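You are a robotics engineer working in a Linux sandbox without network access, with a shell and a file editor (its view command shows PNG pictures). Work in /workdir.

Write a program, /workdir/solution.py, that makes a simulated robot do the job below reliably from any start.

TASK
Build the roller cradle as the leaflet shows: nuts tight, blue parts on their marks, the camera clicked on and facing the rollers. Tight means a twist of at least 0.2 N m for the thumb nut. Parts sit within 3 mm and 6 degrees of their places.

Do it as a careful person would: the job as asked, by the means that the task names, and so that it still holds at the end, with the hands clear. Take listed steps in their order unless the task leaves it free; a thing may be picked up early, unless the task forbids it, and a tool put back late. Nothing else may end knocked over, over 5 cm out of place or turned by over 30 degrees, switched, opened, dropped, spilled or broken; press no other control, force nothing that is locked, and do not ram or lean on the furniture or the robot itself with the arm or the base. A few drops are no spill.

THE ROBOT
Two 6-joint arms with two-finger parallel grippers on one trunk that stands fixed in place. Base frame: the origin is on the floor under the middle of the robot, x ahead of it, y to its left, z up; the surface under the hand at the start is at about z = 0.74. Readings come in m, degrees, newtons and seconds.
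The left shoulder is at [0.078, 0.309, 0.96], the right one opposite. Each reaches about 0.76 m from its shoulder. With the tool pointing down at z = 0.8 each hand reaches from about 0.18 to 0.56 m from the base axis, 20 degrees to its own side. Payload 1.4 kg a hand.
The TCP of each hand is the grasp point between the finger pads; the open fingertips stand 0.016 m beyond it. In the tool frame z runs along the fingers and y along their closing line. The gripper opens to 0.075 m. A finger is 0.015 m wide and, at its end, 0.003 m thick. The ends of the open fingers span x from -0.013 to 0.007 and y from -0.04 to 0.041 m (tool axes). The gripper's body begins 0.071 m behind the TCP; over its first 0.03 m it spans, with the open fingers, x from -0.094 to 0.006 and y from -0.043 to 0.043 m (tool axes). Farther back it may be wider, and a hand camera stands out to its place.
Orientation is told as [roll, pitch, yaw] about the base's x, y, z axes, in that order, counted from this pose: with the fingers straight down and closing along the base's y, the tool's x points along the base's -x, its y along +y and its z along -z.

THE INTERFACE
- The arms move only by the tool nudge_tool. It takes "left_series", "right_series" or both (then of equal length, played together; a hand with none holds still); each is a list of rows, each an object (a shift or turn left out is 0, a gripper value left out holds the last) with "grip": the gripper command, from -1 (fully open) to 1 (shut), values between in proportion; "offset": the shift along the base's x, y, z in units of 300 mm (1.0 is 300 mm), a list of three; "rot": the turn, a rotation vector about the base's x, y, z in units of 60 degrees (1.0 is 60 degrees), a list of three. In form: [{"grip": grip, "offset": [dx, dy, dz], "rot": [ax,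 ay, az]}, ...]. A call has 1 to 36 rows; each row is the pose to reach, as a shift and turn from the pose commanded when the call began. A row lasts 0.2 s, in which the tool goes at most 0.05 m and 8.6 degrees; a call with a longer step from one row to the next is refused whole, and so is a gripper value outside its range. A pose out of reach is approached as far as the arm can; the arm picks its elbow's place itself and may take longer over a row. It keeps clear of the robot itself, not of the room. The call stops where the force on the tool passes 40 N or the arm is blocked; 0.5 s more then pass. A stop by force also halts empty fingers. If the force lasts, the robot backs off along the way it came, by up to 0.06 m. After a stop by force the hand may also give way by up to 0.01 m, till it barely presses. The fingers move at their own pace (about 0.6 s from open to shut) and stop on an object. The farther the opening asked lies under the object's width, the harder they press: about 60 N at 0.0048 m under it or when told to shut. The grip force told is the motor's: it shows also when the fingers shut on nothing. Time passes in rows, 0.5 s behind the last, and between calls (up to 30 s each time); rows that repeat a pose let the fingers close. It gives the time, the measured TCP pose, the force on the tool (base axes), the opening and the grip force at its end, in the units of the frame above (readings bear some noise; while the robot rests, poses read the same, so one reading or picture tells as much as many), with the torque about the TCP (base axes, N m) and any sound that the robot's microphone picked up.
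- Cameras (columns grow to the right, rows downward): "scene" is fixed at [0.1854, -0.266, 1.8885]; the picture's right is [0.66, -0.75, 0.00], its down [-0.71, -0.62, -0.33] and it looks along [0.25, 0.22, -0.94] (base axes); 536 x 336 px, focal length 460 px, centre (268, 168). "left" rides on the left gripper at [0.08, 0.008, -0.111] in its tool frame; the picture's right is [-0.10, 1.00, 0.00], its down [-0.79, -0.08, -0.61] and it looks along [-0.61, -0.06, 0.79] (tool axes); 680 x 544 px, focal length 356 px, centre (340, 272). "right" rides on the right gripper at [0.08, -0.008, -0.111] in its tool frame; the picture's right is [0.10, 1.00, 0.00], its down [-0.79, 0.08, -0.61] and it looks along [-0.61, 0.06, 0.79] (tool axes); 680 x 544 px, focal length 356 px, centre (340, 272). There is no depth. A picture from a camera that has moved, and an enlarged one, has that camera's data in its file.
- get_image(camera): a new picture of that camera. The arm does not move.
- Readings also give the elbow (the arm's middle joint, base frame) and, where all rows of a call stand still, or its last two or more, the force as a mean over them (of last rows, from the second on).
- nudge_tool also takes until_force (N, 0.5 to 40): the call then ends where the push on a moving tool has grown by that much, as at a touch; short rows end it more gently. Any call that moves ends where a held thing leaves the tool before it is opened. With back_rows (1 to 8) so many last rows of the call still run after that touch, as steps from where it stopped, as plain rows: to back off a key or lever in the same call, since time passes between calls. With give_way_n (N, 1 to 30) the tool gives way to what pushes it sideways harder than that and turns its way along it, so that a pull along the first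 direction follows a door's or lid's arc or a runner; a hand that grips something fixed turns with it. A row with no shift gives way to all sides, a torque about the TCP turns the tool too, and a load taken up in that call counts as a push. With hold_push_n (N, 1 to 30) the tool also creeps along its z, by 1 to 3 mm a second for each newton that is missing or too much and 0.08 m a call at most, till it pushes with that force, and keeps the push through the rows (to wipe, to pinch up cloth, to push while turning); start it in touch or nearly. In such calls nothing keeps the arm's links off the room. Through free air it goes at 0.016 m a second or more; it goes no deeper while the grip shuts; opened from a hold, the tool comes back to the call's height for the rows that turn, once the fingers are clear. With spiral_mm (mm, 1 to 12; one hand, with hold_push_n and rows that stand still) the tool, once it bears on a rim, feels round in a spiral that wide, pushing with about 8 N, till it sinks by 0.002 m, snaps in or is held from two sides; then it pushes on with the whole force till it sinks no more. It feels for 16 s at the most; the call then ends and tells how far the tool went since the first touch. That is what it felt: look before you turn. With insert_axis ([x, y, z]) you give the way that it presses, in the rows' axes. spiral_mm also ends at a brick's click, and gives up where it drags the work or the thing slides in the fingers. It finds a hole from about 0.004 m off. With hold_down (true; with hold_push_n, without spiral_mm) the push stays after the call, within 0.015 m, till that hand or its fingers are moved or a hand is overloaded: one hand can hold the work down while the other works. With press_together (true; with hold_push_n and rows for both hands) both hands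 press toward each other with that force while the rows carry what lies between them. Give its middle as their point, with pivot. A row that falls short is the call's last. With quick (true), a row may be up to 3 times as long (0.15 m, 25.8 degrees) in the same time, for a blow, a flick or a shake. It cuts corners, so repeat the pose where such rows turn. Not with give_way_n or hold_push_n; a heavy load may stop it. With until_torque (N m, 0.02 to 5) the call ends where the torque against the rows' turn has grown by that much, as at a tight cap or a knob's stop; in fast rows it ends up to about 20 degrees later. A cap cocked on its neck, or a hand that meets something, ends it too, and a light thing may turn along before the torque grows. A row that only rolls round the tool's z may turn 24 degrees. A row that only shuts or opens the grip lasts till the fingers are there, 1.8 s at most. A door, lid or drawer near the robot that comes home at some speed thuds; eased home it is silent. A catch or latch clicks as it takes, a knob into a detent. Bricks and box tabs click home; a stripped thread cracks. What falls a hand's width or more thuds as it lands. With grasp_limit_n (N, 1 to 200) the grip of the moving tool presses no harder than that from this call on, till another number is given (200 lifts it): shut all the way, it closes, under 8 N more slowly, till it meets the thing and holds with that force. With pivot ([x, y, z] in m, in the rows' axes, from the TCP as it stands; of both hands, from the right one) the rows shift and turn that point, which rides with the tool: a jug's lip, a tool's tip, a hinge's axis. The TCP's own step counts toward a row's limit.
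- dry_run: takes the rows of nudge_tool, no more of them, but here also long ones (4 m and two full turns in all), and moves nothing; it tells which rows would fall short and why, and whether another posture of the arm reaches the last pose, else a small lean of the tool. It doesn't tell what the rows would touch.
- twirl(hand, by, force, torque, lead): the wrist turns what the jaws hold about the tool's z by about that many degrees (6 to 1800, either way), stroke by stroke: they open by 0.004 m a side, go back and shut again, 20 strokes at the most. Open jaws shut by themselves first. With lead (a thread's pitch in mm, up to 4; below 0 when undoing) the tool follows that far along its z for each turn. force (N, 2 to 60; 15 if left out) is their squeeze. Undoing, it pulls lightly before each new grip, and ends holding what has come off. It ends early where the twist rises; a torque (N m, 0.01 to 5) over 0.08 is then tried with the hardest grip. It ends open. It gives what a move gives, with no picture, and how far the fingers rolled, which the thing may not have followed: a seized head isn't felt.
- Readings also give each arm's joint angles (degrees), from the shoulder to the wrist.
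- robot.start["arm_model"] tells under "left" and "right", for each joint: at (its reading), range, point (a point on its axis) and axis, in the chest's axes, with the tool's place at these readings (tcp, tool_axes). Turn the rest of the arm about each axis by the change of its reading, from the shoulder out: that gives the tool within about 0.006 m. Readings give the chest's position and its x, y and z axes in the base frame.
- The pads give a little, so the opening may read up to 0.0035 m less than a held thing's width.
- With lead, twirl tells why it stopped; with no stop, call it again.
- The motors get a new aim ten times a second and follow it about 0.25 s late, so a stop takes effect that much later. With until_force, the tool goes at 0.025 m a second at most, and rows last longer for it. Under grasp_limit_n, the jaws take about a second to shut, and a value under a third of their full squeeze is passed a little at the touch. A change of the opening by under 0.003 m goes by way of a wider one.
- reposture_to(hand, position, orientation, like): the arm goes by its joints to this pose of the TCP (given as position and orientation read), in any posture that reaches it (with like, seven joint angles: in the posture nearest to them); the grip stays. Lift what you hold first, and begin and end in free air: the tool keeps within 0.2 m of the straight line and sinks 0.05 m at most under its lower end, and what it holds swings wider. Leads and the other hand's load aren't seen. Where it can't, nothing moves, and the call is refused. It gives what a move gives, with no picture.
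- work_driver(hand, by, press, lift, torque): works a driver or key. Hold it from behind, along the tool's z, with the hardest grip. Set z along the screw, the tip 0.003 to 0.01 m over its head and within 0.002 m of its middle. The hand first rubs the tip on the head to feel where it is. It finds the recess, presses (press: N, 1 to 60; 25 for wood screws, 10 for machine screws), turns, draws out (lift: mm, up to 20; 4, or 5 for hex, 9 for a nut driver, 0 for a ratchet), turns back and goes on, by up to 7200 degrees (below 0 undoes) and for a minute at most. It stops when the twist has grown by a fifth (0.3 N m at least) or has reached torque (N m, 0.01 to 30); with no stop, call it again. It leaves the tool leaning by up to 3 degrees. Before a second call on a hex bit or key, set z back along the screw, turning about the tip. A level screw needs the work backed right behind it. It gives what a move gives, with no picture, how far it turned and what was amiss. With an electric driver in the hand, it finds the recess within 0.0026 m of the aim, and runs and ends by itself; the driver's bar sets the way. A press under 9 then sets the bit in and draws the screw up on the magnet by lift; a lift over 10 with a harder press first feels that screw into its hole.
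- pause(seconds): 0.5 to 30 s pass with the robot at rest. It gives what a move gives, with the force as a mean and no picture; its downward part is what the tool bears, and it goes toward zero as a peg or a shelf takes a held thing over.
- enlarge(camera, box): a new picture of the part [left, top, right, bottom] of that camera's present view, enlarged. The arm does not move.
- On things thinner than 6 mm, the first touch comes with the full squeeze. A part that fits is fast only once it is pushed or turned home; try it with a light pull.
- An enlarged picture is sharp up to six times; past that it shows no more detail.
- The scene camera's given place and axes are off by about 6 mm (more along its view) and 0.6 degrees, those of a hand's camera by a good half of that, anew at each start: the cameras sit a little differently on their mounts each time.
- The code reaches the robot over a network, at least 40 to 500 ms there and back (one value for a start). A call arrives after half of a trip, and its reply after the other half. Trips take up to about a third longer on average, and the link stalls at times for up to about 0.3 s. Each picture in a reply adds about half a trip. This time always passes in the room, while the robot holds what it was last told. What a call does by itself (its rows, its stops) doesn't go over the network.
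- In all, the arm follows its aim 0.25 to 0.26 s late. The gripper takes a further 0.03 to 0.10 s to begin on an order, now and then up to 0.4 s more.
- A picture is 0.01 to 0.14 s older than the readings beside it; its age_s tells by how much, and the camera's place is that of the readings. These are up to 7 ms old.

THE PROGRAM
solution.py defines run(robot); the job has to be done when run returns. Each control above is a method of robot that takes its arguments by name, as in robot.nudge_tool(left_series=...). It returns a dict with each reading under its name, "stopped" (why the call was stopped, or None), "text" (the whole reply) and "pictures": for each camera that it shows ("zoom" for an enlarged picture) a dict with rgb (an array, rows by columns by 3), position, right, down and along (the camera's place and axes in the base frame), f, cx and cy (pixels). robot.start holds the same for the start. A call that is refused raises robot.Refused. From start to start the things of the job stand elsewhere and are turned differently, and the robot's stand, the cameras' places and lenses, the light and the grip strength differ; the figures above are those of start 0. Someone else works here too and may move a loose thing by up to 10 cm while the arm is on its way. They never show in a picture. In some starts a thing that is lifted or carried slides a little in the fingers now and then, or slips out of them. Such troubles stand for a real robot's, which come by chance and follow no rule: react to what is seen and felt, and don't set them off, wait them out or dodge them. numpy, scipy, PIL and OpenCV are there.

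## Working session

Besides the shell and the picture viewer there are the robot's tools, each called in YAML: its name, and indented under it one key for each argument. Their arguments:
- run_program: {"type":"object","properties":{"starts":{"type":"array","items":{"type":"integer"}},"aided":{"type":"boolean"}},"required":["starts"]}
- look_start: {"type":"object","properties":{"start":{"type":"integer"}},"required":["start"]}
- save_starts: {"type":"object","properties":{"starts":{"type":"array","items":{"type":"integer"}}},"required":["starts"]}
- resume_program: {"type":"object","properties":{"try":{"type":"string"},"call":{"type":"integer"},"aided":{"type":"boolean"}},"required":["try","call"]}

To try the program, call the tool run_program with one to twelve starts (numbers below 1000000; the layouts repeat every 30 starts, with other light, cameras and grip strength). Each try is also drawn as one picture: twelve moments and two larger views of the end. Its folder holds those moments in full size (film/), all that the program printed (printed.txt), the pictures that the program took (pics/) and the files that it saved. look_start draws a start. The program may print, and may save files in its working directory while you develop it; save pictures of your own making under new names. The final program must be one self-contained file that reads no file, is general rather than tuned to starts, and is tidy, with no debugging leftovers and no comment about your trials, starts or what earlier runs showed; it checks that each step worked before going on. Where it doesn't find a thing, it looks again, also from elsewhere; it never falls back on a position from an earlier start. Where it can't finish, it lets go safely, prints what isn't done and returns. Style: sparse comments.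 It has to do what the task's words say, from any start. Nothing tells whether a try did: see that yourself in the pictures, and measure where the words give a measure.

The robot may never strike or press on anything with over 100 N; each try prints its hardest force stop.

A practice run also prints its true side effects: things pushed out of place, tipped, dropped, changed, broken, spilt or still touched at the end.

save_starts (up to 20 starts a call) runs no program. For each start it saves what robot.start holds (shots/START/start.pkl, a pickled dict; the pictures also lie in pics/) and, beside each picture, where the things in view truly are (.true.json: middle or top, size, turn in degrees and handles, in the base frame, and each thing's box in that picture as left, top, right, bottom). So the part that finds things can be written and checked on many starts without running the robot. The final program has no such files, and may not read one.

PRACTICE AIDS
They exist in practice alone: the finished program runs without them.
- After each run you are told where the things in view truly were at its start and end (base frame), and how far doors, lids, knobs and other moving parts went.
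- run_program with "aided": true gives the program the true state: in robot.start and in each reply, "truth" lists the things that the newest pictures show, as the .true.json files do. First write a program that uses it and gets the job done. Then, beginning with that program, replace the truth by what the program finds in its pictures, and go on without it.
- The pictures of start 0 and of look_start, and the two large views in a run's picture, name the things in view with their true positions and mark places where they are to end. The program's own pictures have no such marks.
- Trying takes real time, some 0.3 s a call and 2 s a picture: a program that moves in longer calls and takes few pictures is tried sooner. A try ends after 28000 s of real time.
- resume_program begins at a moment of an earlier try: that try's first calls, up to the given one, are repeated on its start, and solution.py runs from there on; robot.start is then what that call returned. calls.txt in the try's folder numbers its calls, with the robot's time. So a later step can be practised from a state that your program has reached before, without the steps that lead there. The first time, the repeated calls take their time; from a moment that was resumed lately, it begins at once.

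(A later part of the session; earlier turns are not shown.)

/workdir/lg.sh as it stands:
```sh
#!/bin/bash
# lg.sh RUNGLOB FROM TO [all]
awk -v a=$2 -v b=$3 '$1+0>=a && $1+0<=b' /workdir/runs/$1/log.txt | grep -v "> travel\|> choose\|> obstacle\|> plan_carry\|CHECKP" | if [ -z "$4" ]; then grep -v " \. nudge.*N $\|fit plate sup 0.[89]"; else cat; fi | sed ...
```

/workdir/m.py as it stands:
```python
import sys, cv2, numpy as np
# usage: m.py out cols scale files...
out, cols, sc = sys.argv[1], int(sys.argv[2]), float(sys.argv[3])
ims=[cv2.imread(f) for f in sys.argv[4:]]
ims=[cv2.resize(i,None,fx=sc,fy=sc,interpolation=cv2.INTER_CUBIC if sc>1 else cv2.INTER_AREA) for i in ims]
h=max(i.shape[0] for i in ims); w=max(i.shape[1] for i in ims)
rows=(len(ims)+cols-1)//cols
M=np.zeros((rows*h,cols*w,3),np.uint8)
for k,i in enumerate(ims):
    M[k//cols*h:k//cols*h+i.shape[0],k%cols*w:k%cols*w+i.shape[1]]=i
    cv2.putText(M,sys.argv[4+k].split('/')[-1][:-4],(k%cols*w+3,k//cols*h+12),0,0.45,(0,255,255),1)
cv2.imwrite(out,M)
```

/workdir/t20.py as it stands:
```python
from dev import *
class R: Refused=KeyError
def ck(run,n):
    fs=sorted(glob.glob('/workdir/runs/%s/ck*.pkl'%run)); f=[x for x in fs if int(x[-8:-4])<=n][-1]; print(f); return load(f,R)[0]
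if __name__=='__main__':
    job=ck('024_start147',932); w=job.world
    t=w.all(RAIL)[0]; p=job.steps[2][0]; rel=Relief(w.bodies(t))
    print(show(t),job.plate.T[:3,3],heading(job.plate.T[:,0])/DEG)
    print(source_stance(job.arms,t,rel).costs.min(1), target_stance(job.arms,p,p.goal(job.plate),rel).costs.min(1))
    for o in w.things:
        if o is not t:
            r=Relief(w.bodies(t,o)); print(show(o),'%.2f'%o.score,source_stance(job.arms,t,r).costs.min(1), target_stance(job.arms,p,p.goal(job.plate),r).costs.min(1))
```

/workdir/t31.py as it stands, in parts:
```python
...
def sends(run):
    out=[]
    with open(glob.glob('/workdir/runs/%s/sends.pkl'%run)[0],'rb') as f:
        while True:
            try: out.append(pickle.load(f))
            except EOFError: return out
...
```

View /workdir/v/a.png

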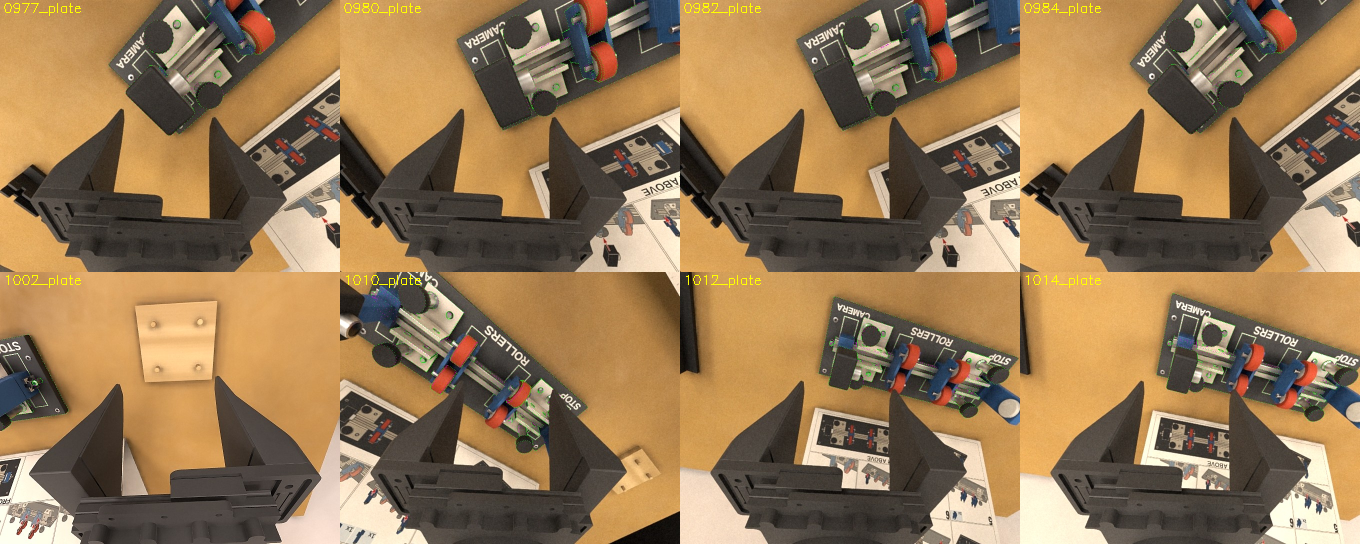

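```bash
cd /workdir; ./lg.sh 028_start192 1045 1100 all | grep -v "fit plate sup 0.[89]\|fit saddle" | head -110
```

```text
1045 2222.3 . nudge r 3 [522.8 105.2 857.0] F [6 6 -1] Tz 0.07 gap 13.7 51N 
1046 2224.1 . nudge r 3 [522.5 103.6 864.2] F [-8 -7 1] Tz -0.01 gap 13.7 51N 
1046 2224.1 settle 9 [5.8 2.6 8.0 1.2 -0.7 -0.3] -> [4.8 3.9 3.7 1.0 -0.6 -0.2] FAIL
1047 2224.1 fit plate sup 0.17 seen 27 d [0.6 0.5 0.3 0.0 -0.1 0.0] x2 19
1047 2224.1 fit roller sup 0.89 seen 81 d [-0.1 -0.1 0.0 0.2 -0.1 -0.4] x2 0
1048 2226.5 . nudge r 3 [520.2 102.5 861.8] F [-23 -22 -1] Tz -0.02 gap 13.7 51N 
1049 2228.2 . nudge r 3 [520.2 102.5 861.7] F [-23 -22 -1] Tz 0.00 gap 13.7 51N 
1050 2229.7 . nudge r 3 [521.1 103.0 862.2] F [-9 -7 3] Tz -0.01 gap 13.7 51N 
1051 2231.2 . nudge r 3 [521.2 102.8 862.0] F [-15 -13 -0] Tz -0.01 gap 13.7 51N 
1052 2232.3 . repos r 0 [517.5 99.6 852.1] F [-0 0 1] Tz -0.06 gap 13.7 51N 
1053 2233.8 . nudge r 3 [519.1 103.6 861.4] F [-21 -20 1] Tz 0.01 gap 13.7 51N 
1054 2235.2 . nudge r 3 [520.2 103.6 861.5] F [-5 -4 2] Tz 0.04 gap 13.7 51N 
1055 2236.8 . nudge r 3 [520.2 102.3 858.8] F [-1 1 1] Tz -0.01 gap 13.7 51N 
1056 2238.3 . nudge r 3 [520.3 103.3 862.3] F [-17 -15 -1] Tz -0.05 gap 13.7 52N 
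1056 2238.3 settle 9 [10.4 3.3 3.8 0.8 -0.7 0.8] -> [11.5 3.6 5.2 1.2 -1.2 -0.7] FAIL
1057 2238.3 fit plate sup 0.11 seen 24 d [0.1 1.2 0.9 0.2 -0.2 -0.0] x2 50
1057 2238.3 fit roller sup 0.86 seen 81 d [-0.1 -0.0 0.0 0.0 -0.5 -0.0] x2 0
1058 2240.7 . nudge r 3 [520.3 102.9 861.5] F [-21 -18 -1] Tz 0.01 gap 13.7 51N 
1059 2242.2 . nudge r 3 [520.6 103.1 862.0] F [-12 -10 1] Tz 0.03 gap 13.7 51N 
1060 2243.8 . nudge r 3 [520.8 103.1 861.6] F [-18 -16 -0] Tz -0.05 gap 13.7 51N 
1061 2245.2 . nudge r 3 [520.9 102.9 861.3] F [-21 -19 -1] Tz -0.02 gap 13.7 51N 
1062 2246.3 . repos r 0 [519.3 102.7 856.0] F [5 6 1] Tz 0.01 gap 13.7 51N 
1063 2247.9 . nudge r 3 [523.4 104.6 865.9] F [-12 -9 2] Tz -0.04 gap 13.7 51N 
1064 2249.5 . nudge r 3 [521.2 103.4 862.4] F [-12 -12 -1] Tz -0.04 gap 13.7 51N 
1065 2251.1 . nudge r 3 [521.7 102.3 858.3] F [-1 1 1] Tz -0.01 gap 13.7 50N 
1066 2252.6 . nudge r 3 [525.5 103.6 865.8] F [3 3 2] Tz 0.00 gap 13.7 51N 
1066 2252.6 settle 9 [11.8 3.1 6.6 1.3 -0.9 -0.4] -> [5.8 1.3 2.8 0.3 -0.3 -0.5] FAIL
1067 2252.6 fit plate sup 0.67 seen 26 d [1.1 1.4 0.5 -0.0 -0.4 0.2] x2 65
1067 2252.6 fit roller sup 0.88 seen 81 d [0.1 -0.0 -0.1 -0.0 -1.4 0.1] x2 0
1068 2255.0 . nudge r 3 [531.3 105.5 865.1] F [3 3 0] Tz -0.01 gap 13.7 51N 
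1069 2256.3 . nudge r 2 [531.0 105.4 866.0] F [-2 -3 -0] Tz 0.02 gap 13.7 51N 
1070 2257.6 . nudge r 2 [528.9 102.5 854.8] F [6 5 -1] Tz 0.00 gap 13.7 51N 
1071 2259.1 . nudge r 3 [530.0 103.9 864.7] F [-1 -0 -0] Tz 0.01 gap 13.7 51N 
1072 2260.2 . repos r 0 [529.5 103.5 858.8] F [2 1 -0] Tz 0.04 gap 13.7 51N 
1073 2261.7 . nudge r 3 [529.9 103.5 853.7] F [5 4 -0] Tz 0.00 gap 13.7 51N 
1074 2263.2 . nudge r 3 [525.9 100.3 852.5] F [-1 -1 -1] Tz -0.01 gap 13.7 51N 
1075 2264.7 . nudge r 3 [527.8 102.2 853.1] F [5 5 -2] Tz 0.00 gap 13.7 51N 
1076 2266.2 . nudge r 3 [522.5 97.5 849.2] F [-10 -9 -1] Tz 0.01 gap 13.7 51N 
1076 2266.2 settle 9 [8.7 2.4 3.1 0.1 0.8 -0.9] -> [11.1 10.2 19.1 2.0 -0.4 -0.1] FAIL
1077 2268.0 . nudge r 3 [519.4 97.3 845.2] F [-0 0 2] Tz 0.01 gap 13.7 52N STOP stopped in row 3 (right hand): the force on the tool passed its limit at 40 N (the reading
1078 2269.1 . repos r 0 [518.7 97.6 845.8] F [-6 -6 -0] Tz 0.06 gap 13.7 51N 
1078 2269.1 TROUBLE stopped in row 3 (right hand): the force on the tool passed its limit at 40 N (the readings are from after the stop); the commanded pose is now the me
1078 2269.1 PRINT Trying again: stopped in row 3 (right hand): the force on the tool passed its limit at 40 N (the readings are from after the stop); the commanded pose i
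1078 2269.1 > recover
1079 2271.7 . nudge r 7 [524.5 102.6 893.6] F [-0 -0 -0] Tz 0.01 gap 13.7 51N 
1079 2271.7 > set_down right
1079 2271.7 > bring right 0.015
1080 2277.5 . nudge r 22 [409.1 1.8 830.8] F [1 3 0] Tz 0.00 gap 13.7 51N 
1081 2277.5 fit roller sup 0.96 seen 64 d [0.3 -0.5 -0.4 -0.8 -0.2 0.2] x2 0
1082 2280.2 . nudge r 6 [408.1 1.6 804.7] F [1 2 1] Tz -0.02 gap 13.7 51N 
1083 2282.0 . nudge r 4 [406.5 0.1 795.8] F [-4 -4 0] Tz -0.04 gap 13.7 50N 
1083 2282.0 > press right
1084 2283.9 . nudge r 5 [406.4 0.9 787.4] F [-1 -1 2] Tz -0.01 gap 13.7 51N 
1084 2283.9 < press 0.0001685 
1084 2283.9 > let_go right 0.031
1085 2285.0 . nudge r 1 [405.9 1.8 788.5] F [-0 0 -0] Tz 0.06 gap 13.7 51N 
1086 2286.2 . nudge r 1 [406.4 2.1 788.3] F [1 -1 0] Tz -0.01 gap 30.8 0N 
1087 2288.3 . nudge r 6 [406.7 1.9 812.4] F [2 3 -0] Tz -0.01 gap 30.8 0N 
1088 2288.3 fit roller sup 0.94 seen 64 d [-3.8 3.0 -0.6 -0.0 0.0 -0.0] x2 3
1088 2288.3 > inspect
1088 2288.3 > hunt
1088 2288.3 > scan_at 0.26
1089 2294.6 . nudge r 22 [384.8 4.3 894.0] F [2 2 1] Tz 0.03 gap 74.9 0N 
1090 2294.6 fit post sup 0.96 seen 72 d [0.0 0.5 -0.5 0.1 -0.1 -0.6] x2 1
1090 2294.6 fit stop sup 0.92 seen 40 d [-0.0 1.0 -0.1 0.0 0.1 0.7] x2 0
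1090 2294.6 > scan_at 0.26
1091 2301.7 . nudge r 26 [98.2 -523.3 1030.1] F [-1 -0 -0] Tz 0.01 gap 74.9 0N 
1092 2302.8 . repos l 0 [97.2 523.3 1029.3] F [0 -1 -1] Tz 0.01 gap 35.3 0N 
1093 2308.0 . nudge l 21 [393.0 97.8 889.9] F [0 0 1] Tz 0.00 gap 74.9 0N 
1094 2308.0 fit post sup 0.92 seen 66 d [0.1 -0.6 -0.4 -0.2 0.0 0.0] x2 1
1094 2308.0 fit camera sup 0.90 seen 51 d [0.5 0.7 -0.4 0.0 -0.0 -0.3] x2 0
1094 2308.0 fit roller sup 0.82 seen 36 d [0.1 -0.7 -0.1 -0.0 0.1 -1.3] x2 0
1094 2308.0 > advance <at roller [0 -23]>
1094 2308.0 < choose <roller [403 3 758]> 
1094 2308.0 < plan_carry <carry left 1.7 w15 o31 lean 20 to [532 95 802]> 
1094 2308.0 > pick <roller [403 3 758]> <carry left 1.7 w15 o31 lean 20 to [532 95 802]>
1095 2314.3 . nudge l 14 [400.6 6.0 818.5] F [-1 1 0] Tz 0.03 gap 31.2 0N 
1096 2314.3 fit roller sup 0.90 seen 71 d [-0.0 0.1 -0.5 -0.2 0.2 0.6] x2 1
1096 2314.3 fit camera sup 0.94 seen 62 d [-0.3 0.1 -0.3 -0.1 -0.1 0.0] x2 0
1097 2316.5 . nudge l 3 [401.4 4.0 797.9] F [-0 1 -0] Tz -0.01 gap 31.2 0N 
1098 2317.9 . nudge l 2 [401.1 4.5 793.0] F [0 0 0] Tz 0.04 gap 31.2 0N 
1098 2317.9 settle 1 [-0.0 -1.2 -2.9 0.1 0.0 -0.1] -> [0.4 -1.8 2.2 -0.1 -0.3 -0.1] 
1099 2319.6 . nudge l 4 [402.0 3.2 786.3] F [-1 1 0] Tz -0.01 gap 31.2 0N 
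1100 2319.6 fit roller sup 0.91 seen 104 d [0.2 0.1 -0.3 -0.1 0.2 0.4] x2 1
```

```bash
cd /workdir; W=140 ./lg.sh 028_start192 930 1045 | grep -v "fit saddle" | head -90
```

```text
 931 2048.7 . repos l 0 [544.8 11.2 813.3] F [-3 2 -0] Tz 0.02 gap 24.3 51N 
 935 2053.9 settle 9 [1.0 -1.4 -11.0 -0.0 -0.1 -0.1] -> [0.8 -0.0 2.3 0.3 -0.2 0.1] 
 936 2053.9 fit plate sup 0.76 seen 61 d [0.1 0.1 -0.2 -0.1 0.1 0.0] x2 3
 937 2056.0 settle 1 [0.8 0.0 2.1 0.3 -0.1 0.1] -> [-0.1 0.4 1.4 0.1 0.3 -0.0] 
 938 2056.0 fit plate sup 0.72 seen 63 d [-0.1 -0.6 0.3 0.0 -0.1 -0.1] x2 14
 939 2058.0 settle 1 [-0.2 -0.2 -5.4 0.1 0.2 -0.1] -> [0.3 -0.5 0.4 0.0 -0.2 0.0] 
 941 2061.4 settle 1 [-0.0 -0.4 -7.4 0.2 -0.0 -0.0] -> [0.1 -0.3 -1.0 -0.0 -0.2 0.0] 
 941 2061.4 > slide_to left
 941 2061.4 > align left 0.0005 1.5
 942 2061.4 > let_go left 0.035
 945 2067.2 > accept left <saddle [551 8 780]> <at saddle [42 0]>
 946 2067.2 BUILT <at saddle [42 0]> [-0.4 -0.2 0.6 -0.1 0.1 0.0]
 946 2067.2 > advance <at roller [0 23]>
 946 2067.2 < choose <roller [561 -398 770]> 
 946 2067.2 < plan_carry <carry right 4.3 w15 o31 lean 25 to [575 92 801]> 
 946 2067.2 > pick <roller [561 -398 770]> <carry right 4.3 w15 o31 lean 25 to [575 92 801]>
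 948 2077.8 . repos r 0 [97.8 -523.6 1029.4] F [-1 -0 1] Tz 0.01 gap 39.5 0N 
 950 2083.4 fit roller sup 0.81 seen 60 d [-2.6 -0.2 0.0 -0.3 0.2 -0.9] x2 1
 950 2083.4 fit roller sup 0.92 seen 65 d [-1.2 -0.4 0.3 -0.3 0.1 -0.5] x2 1
 952 2086.9 settle 1 [-0.4 2.4 -3.6 -0.1 0.4 0.2] -> [1.1 -0.3 -0.2 -0.2 -0.2 0.0] 
 954 2088.5 fit roller sup 0.82 seen 58 d [0.4 -0.7 -0.8 0.1 -0.0 0.6] x2 1
 955 2090.3 settle 1 [-0.4 0.3 -6.1 0.3 0.3 0.7] -> [0.4 0.3 0.6 0.2 -0.2 0.2] 
 958 2093.7 fit roller sup 0.88 seen 76 d [0.6 0.0 -0.2 0.8 0.6 0.3] x2 1
 958 2093.7 > seat right <at roller [0 23]>
 958 2093.7 > bring right 0.0354
 960 2100.6 fit roller sup 0.94 seen 61 d [0.8 0.1 -0.2 -0.0 -0.5 0.1] x2 0
 961 2103.2 > insert right <at roller [0 23]> 0
 961 2103.2 > align right 0.0264
 962 2103.2 fit roller sup 0.93 seen 77 d [-0.9 -0.1 0.2 0.2 2.6 0.0] x2 1
 967 2110.6 settle 5 [0.8 -0.5 -11.5 -0.3 -2.5 -0.2] -> [-0.1 -0.1 1.8 0.1 -0.4 -0.1] 
 968 2110.6 fit roller sup 0.94 seen 77 d [-0.1 0.0 0.0 0.1 1.8 -0.1] x2 0
 973 2118.1 . repos r 0 [554.5 98.4 861.1] F [0 1 0] Tz 0.00 gap 13.7 51N 
 976 2122.0 settle 8 [0.0 -0.1 1.8 0.0 -2.3 -0.0] -> [-0.6 0.6 1.7 0.0 -0.5 -0.0] 
 977 2122.0 fit roller sup 0.93 seen 77 d [0.0 -0.0 -0.0 0.0 0.5 -0.1] x2 0
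 981 2128.1 settle 4 [-0.6 0.7 -5.3 -0.0 -1.0 0.1] -> [-1.5 -0.9 -2.6 -0.7 -0.3 0.0] FAIL
 981 2128.1 > press right
 982 2129.5 < press 0.00202 
 983 2131.0 > align right 0.0264
 984 2131.0 fit roller sup 0.92 seen 76 d [0.0 -0.0 -0.0 -0.0 0.0 -0.0] x2 0
 991 2140.9 settle 7 [-1.9 -0.9 3.4 -0.4 0.2 0.2] -> [0.8 0.5 2.0 0.1 -0.5 -0.3] 
 992 2140.9 fit roller sup 0.93 seen 76 d [-0.0 -0.0 -0.0 0.0 0.4 0.0] x2 0
 997 2148.1 settle 5 [0.8 0.5 2.0 0.1 -0.9 -0.3] -> [0.2 -0.0 1.9 -0.1 -0.3 -0.2] 
 998 2148.1 fit roller sup 0.93 seen 76 d [0.0 0.0 -0.0 -0.1 -0.1 -0.0] x2 0
1001 2152.7 settle 3 [0.2 -0.0 -5.1 -0.0 -0.3 -0.2] -> [0.4 0.4 0.8 -0.0 -0.2 0.0] 
1004 2157.5 settle 2 [0.7 -0.2 -5.5 0.1 -0.2 -0.1] -> [-0.1 -0.2 1.0 0.1 -0.2 0.1] 
1008 2162.8 settle 4 [-0.1 -0.2 -3.0 0.1 -0.2 0.1] -> [-0.8 -0.3 -0.6 0.1 -0.1 0.1] 
1008 2162.8 > let_go right 0.031
1011 2167.2 > accept right <roller [576 92 802]> <at roller [0 23]>
1012 2167.2 fit roller sup 0.93 seen 71 d [0.3 0.5 0.4 -0.2 1.4 -0.3] x2 0
1012 2167.2 BUILT <at roller [0 23]> [-0.3 0.1 1.0 -0.0 -0.0 -0.3]
1012 2167.2 > advance <at roller [0 -23]>
1012 2167.2 < choose <roller [473 -347 770]> 
1012 2167.2 < plan_carry <carry right 4.1 w15 o31 lean 30 to [529 92 802]> 
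1012 2167.2 > pick <roller [473 -347 770]> <carry right 4.1 w15 o31 lean 30 to [529 92 802]>
1014 2174.7 fit roller sup 0.82 seen 56 d [-0.2 -0.7 1.0 -0.1 0.0 0.8] x2 1
1014 2174.7 fit roller sup 0.83 seen 34 d [-0.2 0.4 0.7 -0.1 0.0 1.2] x2 1
1014 2174.7 fit roller sup 0.93 seen 50 d [-0.4 -0.1 0.9 0.1 -0.0 -0.3] x2 1
1016 2178.2 settle 1 [0.2 -1.5 -2.8 0.1 -0.1 -0.3] -> [0.8 -0.1 1.6 -0.0 -0.3 0.1] 
1018 2179.9 fit roller sup 0.88 seen 61 d [-0.7 1.0 0.0 0.1 -0.1 -0.3] x2 0
1020 2183.0 settle 2 [-0.4 0.6 -2.4 0.2 -0.0 -0.4] -> [0.6 0.7 0.2 -0.1 -0.3 0.2] 
1023 2186.4 fit roller sup 0.88 seen 80 d [0.8 -0.3 -0.0 -2.8 -4.6 -0.1] x2 3
1023 2186.4 > seat right <at roller [0 -23]>
1023 2186.4 > bring right 0.0354
1025 2193.0 fit roller sup 0.93 seen 64 d [1.0 0.0 -0.6 -0.1 -1.5 0.2] x2 0
1026 2195.8 > insert right <at roller [0 -23]> 0
1026 2195.8 > align right 0.0264
1027 2195.8 fit plate sup 0.13 seen 33 d [-0.4 1.0 0.6 0.1 0.0 0.0] x2 38
1027 2195.8 fit roller sup 0.86 seen 80 d [-0.2 -0.0 0.1 0.1 -0.6 -0.1] x2 0
1032 2203.6 . repos r 0 [516.6 102.3 852.1] F [1 1 -1] Tz -0.01 gap 13.7 51N 
1036 2209.7 settle 9 [-2.1 2.6 -16.9 -0.5 1.5 0.1] -> [5.5 2.6 8.3 1.0 -0.8 -0.1] FAIL
1037 2209.7 fit plate sup 0.21 seen 21 d [0.5 0.5 0.1 -0.0 -0.0 0.0] x2 38
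1037 2209.7 fit roller sup 0.87 seen 81 d [-0.3 -0.0 0.2 -0.2 -0.1 0.2] x2 0
1042 2217.8 . repos r 0 [520.2 102.2 851.6] F [2 2 -1] Tz 0.00 gap 13.7 51N 
```

```bash
cd /workdir; cat t31.py; cat src/b_kin.py src/f_cal.py; cat > t37.py <<'E'
from t31 import *
for s in sends('028_start192'):
    if 1024<=s[0]<=1050 or 1074<=s[0]<=1078 or 960<s[0]<968: print(s[0],'aim',f1(s[6][-1]/DEG),'q',f1(s[7]/DEG),s[10] and s[10][:30])
E
cd /tmp/w; python3 /workdir/t37.py
```

```text
from t20 import *
def sends(run):
    out=[]
    with open(glob.glob('/workdir/runs/%s/sends.pkl'%run)[0],'rb') as f:
        while True:
            try: out.append(pickle.load(f))
            except EOFError: return out
if __name__=='__main__':
  for run,n in (('027_start167',418),('027_start154',524),('027_start164',389),('027_start150',125),('027_start168',128),('027_start161',216)):
    job=ck(run,n); s=[x for x in sends(run) if x[0]==n][0]; arm=job.arms[s[1]=='right']
    print(' '.join(f1(apply(arm.cal.tool(q),EZ*.016)*1e3,0) for q in s[6][-9:]),'end',f1(apply(arm.cal.tool(s[7]),EZ*.016)*1e3,0))


# ---------------------------------------------------------------- the arms' kinematics

ARM_BASE = {'left': np.array([0.06, 0.3, 0.96]), 'right': np.array([0.06, -0.3, 0.96])}
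SHOULDER, UPPER, FORE, FORE_BEND, WRIST = 0.02, 0.264, 0.25224, 13.765 * DEG, 0.074
TCP_OFFSET = np.array([0.044, 0, 0.1663])
# swing, shoulder, elbow, wrist pitch, wrist yaw, roll
LIMITS = np.array([[-140, 140], [-88, 118], [15, 175], [-88, 88], [-88, 88], [-118, 118]]) * DEG


def forward(side, q):
    """Tool pose and the places of shoulder, elbow and the two wrist joints."""
    out = np.array([math.cos(q[0]), math.sin(q[0]), 0])
    across = np.array([-out[1], out[0], 0])

    def link(a):
        return math.sin(a) * out + math.cos(a) * EZ

    pitch = q[1] + q[2] + q[3]
    joints = np.cumsum([ARM_BASE[side] + SHOULDER * out, UPPER * link(q[1]),
                        FORE * link(q[1] + q[2] - FORE_BEND), WRIST * link(pitch)], axis=0)
    z = math.cos(q[4]) * link(pitch) + math.sin(q[4]) * across
    y0 = math.cos(q[4]) * across - math.sin(q[4]) * link(pitch)
    x0 = link(pitch + math.pi / 2)
    c, s = math.cos(q[5]), math.sin(q[5])
    R = np.array([c * x0 + s * y0, c * y0 - s * x0, z]).T
    return pose(joints[3] + R @ TCP_OFFSET, R), joints


def hand_points(side, q, points):
    """Where points of the tool's frame lie for many sets of joint angles."""
    def turn(a, b, angle):
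        return a * np.cos(angle) - b * np.sin(angle), a * np.sin(angle) + b * np.cos(angle)

    q, (x, y, z) = q.T[..., None], (points + TCP_OFFSET).T
    x, y = turn(x, y, q[5])
    z, y = turn(z, y, q[4])
    for length, angle in ((WRIST, q[3] + FORE_BEND), (FORE, q[2] - FORE_BEND), (UPPER, q[1])):
        z, x = turn(z + length, x, angle)
    return np.stack([*turn(x + SHOULDER, y, q[0]), z], -1) + ARM_BASE[side]


def inverse(side, T):
    """Joint angles for tool poses (..., 4, 4) and their least distance from a limit, negative if out of reach."""
    x, z = T[..., :3, 0], T[..., :3, 2]
    w = T[..., :3, 3] - T[..., :3, :3] @ TCP_OFFSET - ARM_BASE[side]
    swing = np.arctan2(w[..., 1], w[..., 0])
    c, s = np.cos(swing), np.sin(swing)
    pitch = (np.arctan2(z[..., 0] * c + z[..., 1] * s, z[..., 2]) + 1) % (2 * math.pi) - 1
    yaw = np.arcsin(np.clip(z[..., 1] * c - z[..., 0] * s, -1, 1))
    x_out, x_across = x[..., 0] * c + x[..., 1] * s, x[..., 1] * c - x[..., 0] * s
    sp, cp = np.sin(pitch), np.cos(pitch)
    roll = np.arctan2(np.cos(yaw) * x_across - np.sin(yaw) * (x_out * sp + x[..., 2] * cp), x_out * cp - x[..., 2] * sp)
    r, h = np.hypot(w[..., 0], w[..., 1]) - SHOULDER - WRIST * sp, w[..., 2] - WRIST * cp
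    stretch = (r * r + h * h - UPPER ** 2 - FORE ** 2) / (2 * UPPER * FORE)
    bend = np.arccos(np.clip(stretch, -1, 1))
    shoulder = np.arctan2(r, h) - np.arctan2(FORE * np.sin(bend), UPPER + FORE * np.cos(bend))
    q = np.stack([swing, shoulder, bend + FORE_BEND, pitch - shoulder - bend - FORE_BEND, yaw, roll], -1)
    room = np.minimum(q - LIMITS[:, 0], LIMITS[:, 1] - q).min(-1)
    return q, room - np.maximum(stretch - 1, 0)


# ---------------------------------------------------------------- where a hand truly is

UNITS = np.array([MM] * 3 + [DEG] * 3)


def joint_axes(side, q):
    T, joints = forward(side, q)
    swung = rot(EZ * q[0])
    wrist_yaw = -swung @ rot(EY * q[1:4].sum()) @ EX
    axes = np.array([EZ, swung[:, 1], swung[:, 1], swung[:, 1], wrist_yaw, T[:3, 2]])
    return T, np.vstack([ARM_BASE[side], joints, joints[3]]), axes


def jacobian(side, q):
    T, places, axes = joint_axes(side, q)
    return np.vstack([np.cross(axes, T[:3, 3] - places).T, axes.T])


def gravity_torques(side, q):
    T, places, axes = joint_axes(side, q)
    centres = np.array([places[1:3].mean(0), places[2:4].mean(0), places[3], places[4], places[4] + 0.07 * T[:3, 2]])
    weights = np.array([10, 10, 5, 4, 8]) * (np.arange(6)[:, None] <= (1, 2, 2, 3, 5))
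    return (np.cross(weights @ centres - weights.sum(1)[:, None] * places, -EZ) * axes).sum(1)


def lever(arm):
    """Takes a shift and turn at one point to those of a point that lies `arm` from it."""
    return np.block([[np.eye(3), -cross_matrix(arm)], [np.zeros((3, 3)), np.eye(3)]])


class Calibration:
    """Kalman filter for what lies between an arm's readings and its true pose, fed by the hand's camera."""
    ZERO, SAG, PLAY, WINDUP, BASE, CAMERA, LOCAL = range(7)
    SPREAD = np.array([np.array([0.5, 1.2, 1.2, 2.2, 1.2, 1]) * DEG, np.array([0, 0.08, 0.1, 0.7, 0.9, 0]) * DEG,
                       np.array([0.1, 0.03, 0.03, 0.03, 0.04, 0.04]) * DEG, [0.3, 0.06, 0.06, 0.06, 0.1, 0.1],
                       [7, 7, 2, 0.7, 1.2, 0.7] * UNITS, [3.5, 3.5, 4.5, 0.4, 0.4, 0.4] * UNITS,
                       [0.6, 0.6, 0.6, 0.12, 0.12, 0.12] * UNITS])

    def __init__(self, side, mount):
        self.side, self.told_mount = side, mount
        self.x = np.zeros((7, 6))
        self.P = np.diag(self.SPREAD.ravel() ** 2)

    @property
    def mount(self):
        return moved(self.told_mount, self.x[self.CAMERA])

    @property
    def base(self):
        return shifted(turned(np.eye(4), self.x[self.BASE, 3:], ARM_BASE[self.side]), self.x[self.BASE, :3])

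    def factors(self, q, play, lag):
        return np.array([np.ones(6), gravity_torques(self.side, q), play + np.zeros(6), lag + np.zeros(6)])

    def tool(self, q, play=0.0, lag=0.0):
        true_q = q + (self.x[:4] * self.factors(q, play, lag)).sum(0)
        return moved(self.base @ forward(self.side, true_q)[0], self.x[self.LOCAL])

    def joints(self, T):
        """The readings at which the tool truly has pose T."""
        true_q = inverse(self.side, inv(self.base) @ moved(T, -self.x[self.LOCAL]))[0]
        q = true_q - self.x[self.ZERO]
        return q - self.x[self.SAG] * gravity_torques(self.side, q)

    def room(self, T):
        """Joint readings, roughly, and their distance from the limits, for many poses at once."""
        q, room = inverse(self.side, inv(self.base) @ T)
        q = q - self.x[self.ZERO]
        return q, np.minimum(np.minimum(q - LIMITS[:, 0], LIMITS[:, 1] - q).min(-1), room + 3 * DEG)

    def sensitivity(self, q, play, lag):
        """How the camera's pose, taken at the TCP, follows the unknowns."""
        T, J = self.tool(q, play, lag), jacobian(self.side, q + self.x[self.ZERO])
        mount = lever(-T[:3, :3] @ self.mount[:3, 3]) @ np.kron(np.eye(2), T[:3, :3])
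        return np.hstack([J * f for f in self.factors(q, play, lag)]
                         + [lever(T[:3, 3] - ARM_BASE[self.side]), mount, np.eye(6)])

    def forget(self, share):
        keep = np.ones(self.x.shape)
        keep[self.LOCAL] = 1 - share
        self.x *= keep
        self.P = self.P * np.outer(keep, keep) + np.diag(((1 - keep ** 2) * self.SPREAD ** 2).ravel())

    def doubt(self, H):
        return np.linalg.cholesky(H @ self.P @ H.T)

    def learn(self, H, x, cov):
        """Takes over what a fit found, given in units of the doubt."""
        gain = np.linalg.solve(self.doubt(H), H @ self.P).T
        self.x = self.x + (gain @ x).reshape(self.x.shape)
        self.P = self.P - gain @ (np.eye(len(x)) - cov) @ gain.T
961 aim [45.3 57.1 57.9 16.5 -34.2 34.7] q [45.4 56.9 58.1 16.4 -33.9 34.6] None
963 aim [45.7 56.8 61.7 11.3 -35.2 33.9] q [45.5 57.1 61.7 11.9 -35.0 34.0] None
964 aim [45.9 57.0 61.9 10.7 -35.8 33.6] q [45.7 57.1 61.7 11.4 -35.3 33.8] None
965 aim [45.9 57.0 61.9 10.6 -35.9 33.6] q [45.9 57.1 61.7 11.0 -35.6 33.7] None
966 aim [45.9 56.8 62.2 10.3 -35.7 33.7] q [45.8 57.1 62.3 10.4 -35.6 33.6] None
967 aim [45.8 56.8 62.3 10.3 -35.6 33.5] q [45.8 57.1 62.3 10.3 -35.6 33.5] None
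1024 aim [44.6 65.2 28.1 52.4 -24.2 41.5] q [44.5 64.2 29.5 51.5 -24.0 41.5] None
1026 aim [44.3 69.3 24.7 53.1 -23.2 42.0] q [44.4 68.8 24.1 53.7 -23.4 42.1] None
1028 aim [44.4 70.9 23.0 53.6 -22.5 42.5] q [44.5 70.9 21.8 54.3 -22.6 42.6] None
1029 aim [44.5 71.5 21.7 54.3 -22.5 42.4] q [44.6 70.8 24.1 54.5 -22.2 42.4] None
1030 aim [44.6 71.8 21.4 54.4 -22.6 42.4] q [44.7 71.8 23.1 55.2 -22.7 42.3] None
1031 aim [44.7 72.4 20.2 55.1 -23.0 42.5] q [44.8 70.6 23.3 54.6 -22.9 42.3] None
1033 aim [44.9 73.0 22.4 54.9 -23.2 42.2] q [45.0 72.2 23.5 54.3 -23.0 42.3] None
1034 aim [44.7 72.1 20.9 54.8 -22.9 42.5] q [44.9 71.6 24.0 53.6 -23.0 42.4] None
1035 aim [44.6 71.5 21.9 54.2 -22.9 42.5] q [44.8 72.5 23.6 54.4 -22.9 42.4] None
1036 aim [44.6 72.4 20.1 55.3 -22.9 42.5] q [44.8 71.8 22.9 54.7 -23.0 42.6] None
1038 aim [44.5 71.9 21.1 54.6 -22.7 42.7] q [44.6 72.9 23.2 54.7 -22.6 42.7] None
1039 aim [44.6 71.9 21.2 54.6 -23.3 42.6] q [44.7 72.4 23.5 54.1 -23.0 42.6] None
1040 aim [44.7 72.3 20.5 55.0 -23.3 42.6] q [44.7 71.1 24.0 54.1 -23.1 42.5] None
1041 aim [44.5 71.4 22.3 54.0 -22.7 42.7] q [44.6 70.8 22.8 54.0 -22.9 42.7] None
1043 aim [44.5 72.4 23.8 54.4 -22.8 42.7] q [44.4 71.9 23.2 54.5 -22.6 42.7] None
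1044 aim [44.4 71.8 21.5 54.4 -22.8 42.6] q [44.5 71.7 23.5 54.3 -22.6 42.6] None
1045 aim [44.5 71.6 21.9 54.2 -22.9 42.6] q [44.6 71.5 24.2 53.6 -22.7 42.6] None
1046 aim [44.6 71.4 22.3 54.0 -23.2 42.6] q [44.6 71.0 23.6 54.7 -22.9 42.5] None
1048 aim [44.0 72.8 19.5 54.6 -22.2 41.5] q [44.6 70.5 24.9 54.3 -22.3 41.3] None
1049 aim [44.0 72.5 20.2 54.2 -22.3 41.3] q [44.5 70.3 25.3 54.1 -22.2 41.3] None
1050 aim [44.0 72.3 20.7 54.0 -22.2 41.3] q [44.5 70.9 24.1 54.6 -22.2 41.3] None
1074 aim [44.0 71.7 22.0 53.3 -22.5 41.6] q [44.1 72.3 23.4 54.0 -22.5 41.5] None
1075 aim [44.1 72.3 20.8 53.9 -22.6 41.6] q [44.1 72.7 22.8 53.7 -22.5 41.7] None
1076 aim [44.1 72.6 20.1 54.3 -22.5 41.5] q [44.1 71.9 24.5 54.4 -22.4 41.6] None
1078 aim [43.8 73.4 19.6 54.3 -21.5 41.6] q [44.1 72.2 24.3 55.1 -21.6 41.5] stopped in row 3 (right hand):
```

```bash
cd /workdir; W=140 ./lg.sh 028_start177 1175 1250 | grep -v "fit saddle\|fit stop\|fit post\|fit camera" | head -100
```

```text
1175 2391.8 . repos r 0 [516.0 47.4 861.1] F [1 2 0] Tz 0.03 gap 13.6 56N 
1179 2396.9 settle 9 [1.8 -1.0 -9.2 0.7 -1.1 -0.1] -> [0.2 -2.0 -0.8 -0.0 -0.2 0.0] FAIL
1180 2396.9 fit roller sup 0.88 seen 71 d [-0.5 -0.0 0.2 -0.3 0.9 0.3] x2 0
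1185 2404.0 . repos r 0 [516.0 47.0 867.2] F [2 1 -0] Tz -0.03 gap 13.6 56N 
1188 2407.5 settle 8 [0.4 -2.7 0.4 0.3 -1.0 1.3] -> [0.1 0.3 1.7 0.8 -0.3 0.0] 
1189 2407.5 fit roller sup 0.86 seen 71 d [-0.2 0.0 0.1 0.2 0.7 0.1] x2 0
1191 2410.7 settle 2 [0.7 -0.0 -5.7 0.7 -1.0 0.2] -> [0.4 0.0 0.1 0.9 -0.8 -0.1] 
1196 2417.4 settle 4 [2.0 2.4 3.3 0.7 -0.6 0.0] -> [0.6 0.5 2.8 0.2 -0.1 -0.0] FAIL
1200 2422.2 settle 4 [0.6 0.5 -1.2 0.2 -0.1 -0.0] -> [1.1 0.9 1.1 0.1 -0.2 -0.2] 
1200 2422.2 > let_go right 0.031
1203 2426.3 > accept right <roller [521 32 802]> <at roller [0 -23]>
1204 2426.3 fit roller sup 0.87 seen 96 d [-3.2 -0.5 -0.1 -0.1 -1.1 -1.0] x2 5
1204 2426.3 TROUBLE the roller is not in its place
1204 2426.3 PRINT Trying again: the roller is not in its place.
1204 2426.3 > recover
1205 2429.1 > inspect <at roller [0 -23]>
1207 2431.8 fit roller sup 0.88 seen 38 d [0.7 -0.3 -0.1 -0.6 -0.8 -0.8] x2 0
1209 2436.3 fit roller sup 0.89 seen 39 d [0.1 0.3 0.2 0.3 0.1 -0.1] x2 0
1211 2442.7 fit roller sup 0.87 seen 39 d [-0.1 -0.0 0.6 0.1 0.8 0.6] x2 0
1211 2442.7 > advance <at roller [0 -23]>
1211 2442.7 < choose <roller [519 33 804]> 
1211 2442.7 < plan_carry <carry left 2.7 w15 o31 lean 30 to [523 33 803]> 
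1211 2442.7 > pick <roller [519 33 804]> <carry left 2.7 w15 o31 lean 30 to [523 33 803]>
1213 2450.9 . repos l 0 [96.6 523.6 1028.7] F [-0 1 1] Tz 0.05 gap 35.4 0N 
1215 2457.8 fit roller sup 0.93 seen 67 d [-2.3 0.6 0.6 0.5 6.1 1.0] x2 1
1217 2461.1 settle 1 [-2.4 -1.1 -7.8 0.2 0.1 -0.1] -> [0.7 -2.0 1.0 -0.3 -0.6 -0.1] 
1219 2462.7 fit roller sup 0.82 seen 93 d [1.5 -0.1 -1.5 -0.1 -1.3 0.9] x2 0
1225 2470.6 settle 6 [2.2 -1.4 -4.3 -0.2 -0.1 0.7] -> [-0.8 0.0 -0.5 -0.2 0.2 -0.0] 
1228 2474.1 fit roller sup 0.87 seen 64 d [1.5 -0.2 -0.9 -0.2 -1.2 0.5] x2 1
1228 2474.1 > seat left <at roller [0 -23]>
1228 2474.1 > bring left 0.0354
1230 2476.6 fit roller sup 0.90 seen 50 d [1.0 0.0 -0.6 -0.1 -1.3 0.1] x2 0
1231 2479.3 > insert left <at roller [0 -23]> 0
1231 2479.3 > align left 0.0264
1232 2479.3 fit roller sup 0.79 seen 66 d [-1.1 -0.0 0.8 0.4 -1.1 -0.2] x2 2
1235 2483.7 settle 3 [2.3 2.1 -11.4 -0.2 1.0 0.6] -> [0.5 0.3 0.2 -0.3 -0.1 0.0] 
1236 2483.7 fit roller sup 0.84 seen 66 d [-0.2 0.0 0.0 -0.2 0.4 -0.1] x2 0
1237 2485.7 settle 1 [-0.3 -0.1 -7.4 -0.1 -0.5 0.0] -> [0.3 0.0 -0.5 -0.1 -0.5 0.0] 
1240 2490.2 settle 2 [0.9 -1.1 -3.4 -0.2 -0.3 0.0] -> [0.1 -0.1 -1.2 0.1 -0.1 0.0] 
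1242 2492.7 settle 2 [0.1 -0.1 -5.2 0.1 -0.1 0.0] -> [0.6 0.1 -0.2 0.1 -0.3 0.0] 
1242 2492.7 > let_go left 0.031
1245 2496.8 > accept left <roller [520 35 803]> <at roller [0 -23]>
1246 2496.8 fit roller sup 0.79 seen 72 d [-2.3 0.3 0.7 -0.6 -3.2 0.4] x2 3
1246 2496.8 TROUBLE the roller is not in its place
1246 2496.8 PRINT Trying again: the roller is not in its place.
1246 2496.8 > recover
1247 2499.6 > inspect <at roller [0 -23]>
1249 2502.1 fit roller sup 0.82 seen 40 d [0.7 0.5 -0.4 0.9 0.4 0.0] x2 0
```

```bash
cd /workdir; W=140 ./lg.sh 028_start177 1000 1560 | grep "saddle\|BUILT\|TROUBLE\|> true_up\|> pick" | grep -v "d \[-\?0.[0-3] -\?0.[0-3] -\?0.[0-3] " | head -70;  r=runs/028_start177/o; python3 m.py v/a.png 3 0.7 $r/1189_roller.jpg $r/1204_roller.jpg $r/1204_plate.jpg $r/1207_plate.jpg $r/1209_plate.jpg $r/1211_plate.jpg
```

```text
1006 2143.5 BUILT <at rail [0 0]> [0.1 0.1 -0.7 0.0 0.4 -0.1]
1006 2143.5 > advance <at saddle [-42 0]>
1006 2143.5 < choose <saddle [550 407 767]> 
1006 2143.5 > pick <saddle [550 407 767]> <carry left 1.7 w25 o41 lean 25 to [543 41 752]>
1010 2158.3 fit saddle sup 0.94 seen 115 d [0.2 -0.2 0.4 0.1 -0.1 0.2] x2 0
1014 2163.4 fit saddle sup 0.92 seen 138 d [-0.3 0.8 0.4 0.2 0.0 0.1] x2 1
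1018 2168.2 fit saddle sup 0.89 seen 118 d [0.1 -0.3 0.7 -0.0 -0.0 -0.0] x2 0
1018 2168.2 > seat left <at saddle [-42 0]>
1021 2176.4 > insert left <at saddle [-42 0]> 0
1039 2197.3 > accept left <saddle [542 42 780]> <at saddle [-42 0]>
1040 2197.3 fit saddle sup 0.90 seen 140 d [0.3 0.2 0.4 0.3 0.1 0.2] x2 0
1040 2197.3 BUILT <at saddle [-42 0]> [-0.4 0.3 0.4 -0.1 0.3 0.2]
1040 2197.3 > advance <at saddle [42 0]>
1040 2197.3 < choose <saddle [566 231 767]> 
1040 2197.3 > pick <saddle [566 231 767]> <carry left 2.5 w25 o41 lean 40 to [543 -43 752]>
1042 2203.8 fit saddle sup 0.92 seen 124 d [-0.0 0.4 0.1 0.1 -0.1 -0.5] x2 0
1055 2219.8 > seat left <at saddle [42 0]>
1057 2225.6 fit saddle sup 0.85 seen 110 d [0.4 0.0 -0.3 0.2 0.2 0.1] x2 0
1058 2228.2 > insert left <at saddle [42 0]> 0
1081 2255.6 > accept left <saddle [543 -43 780]> <at saddle [42 0]>
1082 2255.6 fit saddle sup 0.93 seen 137 d [0.7 0.4 0.6 0.1 0.0 0.1] x2 0
1082 2255.6 BUILT <at saddle [42 0]> [-0.4 0.7 0.6 -0.0 0.1 0.1]
1082 2255.6 > pick <roller [612 -409 770]> <carry right 3.6 w15 o31 lean 29 to [566 42 801]>
1125 2321.9 fit saddle sup 0.87 seen 94 d [2.4 -0.2 1.7 0.1 -0.1 0.0] x2 11
1154 2357.1 BUILT <at roller [0 23]> [5.8 2.4 0.4 -0.0 -0.2 -1.9]
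1154 2357.1 > pick <roller [468 -367 770]> <carry right 2.8 w15 o31 lean 19 to [522 36 802]>
1204 2426.3 TROUBLE the roller is not in its place
1211 2442.7 > pick <roller [519 33 804]> <carry left 2.7 w15 o31 lean 30 to [523 33 803]>
1246 2496.8 TROUBLE the roller is not in its place
1251 2506.6 BUILT <at roller [0 -23]> [6.0 0.3 2.5 -0.0 -0.8 -0.2]
1251 2506.6 > true_up <at saddle [-42 0]>
1262 2522.1 fit saddle sup 0.91 seen 92 d [-2.1 -0.2 0.5 -0.2 -4.0 0.1] x2 6
1273 2536.9 > accept left <saddle [542 41 781]> <at saddle [-42 0]>
1274 2536.9 BUILT <at saddle [-42 0]> [0.3 0.0 0.3 -0.0 0.1 0.0]
1274 2536.9 > pick <roller [564 -397 770]> <carry right 2.5 w15 o31 lean 14 to [566 -43 801]>
1309 2592.9 BUILT <at roller [0 23]> [-0.8 -0.5 0.8 0.0 -0.1 -0.3]
1309 2592.9 > pick <roller [516 -384 771]> <carry right 1.7 w15 o31 lean 19 to [519 -42 802]>
1324 2618.4 fit saddle sup 0.94 seen 47 d [0.8 -0.0 0.7 -0.0 0.3 -0.1] x2 3
1381 2688.7 TROUBLE the roller is not in its place
1384 2694.0 BUILT <at roller [0 -23]> [3.5 -0.2 2.5 0.0 -0.3 0.1]
1384 2694.0 > true_up <at saddle [42 0]>
1392 2705.1 fit saddle sup 0.90 seen 82 d [-0.4 0.0 0.7 0.1 -0.2 0.0] x2 0
1400 2715.6 > accept right <saddle [543 -42 780]> <at saddle [42 0]>
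1401 2715.6 BUILT <at saddle [42 0]> [-0.3 0.1 0.4 -0.1 0.1 0.0]
1401 2715.6 > pick <end stop [418 375 791]> <carry left 1.2 w36 o52 lean 35 to [542 137 752]>
1437 2774.8 BUILT <at end stop [-138 0]> [-0.4 0.0 0.3 0.1 -0.1 0.4]
1437 2774.8 > pick <camera post [355 -166 788]> <carry right 0.0 w18 o34 lean 15 to [543 -139 752]>
1471 2826.8 BUILT <at camera post [138 0]> [-0.0 -0.6 1.1 0.1 -0.0 -0.5]
1471 2826.8 > pick <camera [500 -291 754]> <carry right 0.5 w44 o60 lean 30 to [543 -139 842]>
1532 2903.8 BUILT <at camera [0 0]> [-1.4 -0.4 0.4 -0.2 0.6 -0.0]
1532 2903.8 > inspect <at saddle [-42 0]>
1534 2909.1 BUILT <at camera post [138 0]> [-0.4 -0.5 0.8 0.2 -0.1 -0.6]
1534 2909.1 BUILT <at camera [0 0]> [-0.7 0.4 1.1 0.3 0.5 0.2]
1536 2912.9 BUILT <at roller [0 -23]> [0.3 -0.4 1.5 0.0 0.1 -0.8]
1536 2912.9 BUILT <at saddle [42 0]> [-0.5 -0.7 0.6 -0.2 0.1 0.1]
1536 2912.9 BUILT <at roller [0 23]> [-0.6 -0.1 0.5 0.0 0.1 0.4]
1538 2915.6 BUILT <at roller [0 -23]> [0.2 -0.1 0.7 -0.0 0.0 -1.0]
1538 2915.6 fit saddle sup 0.89 seen 79 d [-0.2 -0.1 -0.4 0.0 -0.2 -0.3] x2 0
1538 2915.6 BUILT <at saddle [-42 0]> [-0.2 0.1 0.0 0.0 0.1 -0.2]
1538 2915.6 BUILT <at roller [0 23]> [-0.2 -0.0 0.2 -0.0 0.1 0.4]
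1542 2930.0 BUILT <at end stop [-138 0]> [-0.9 0.3 0.0 -0.0 0.2 -0.2]
```

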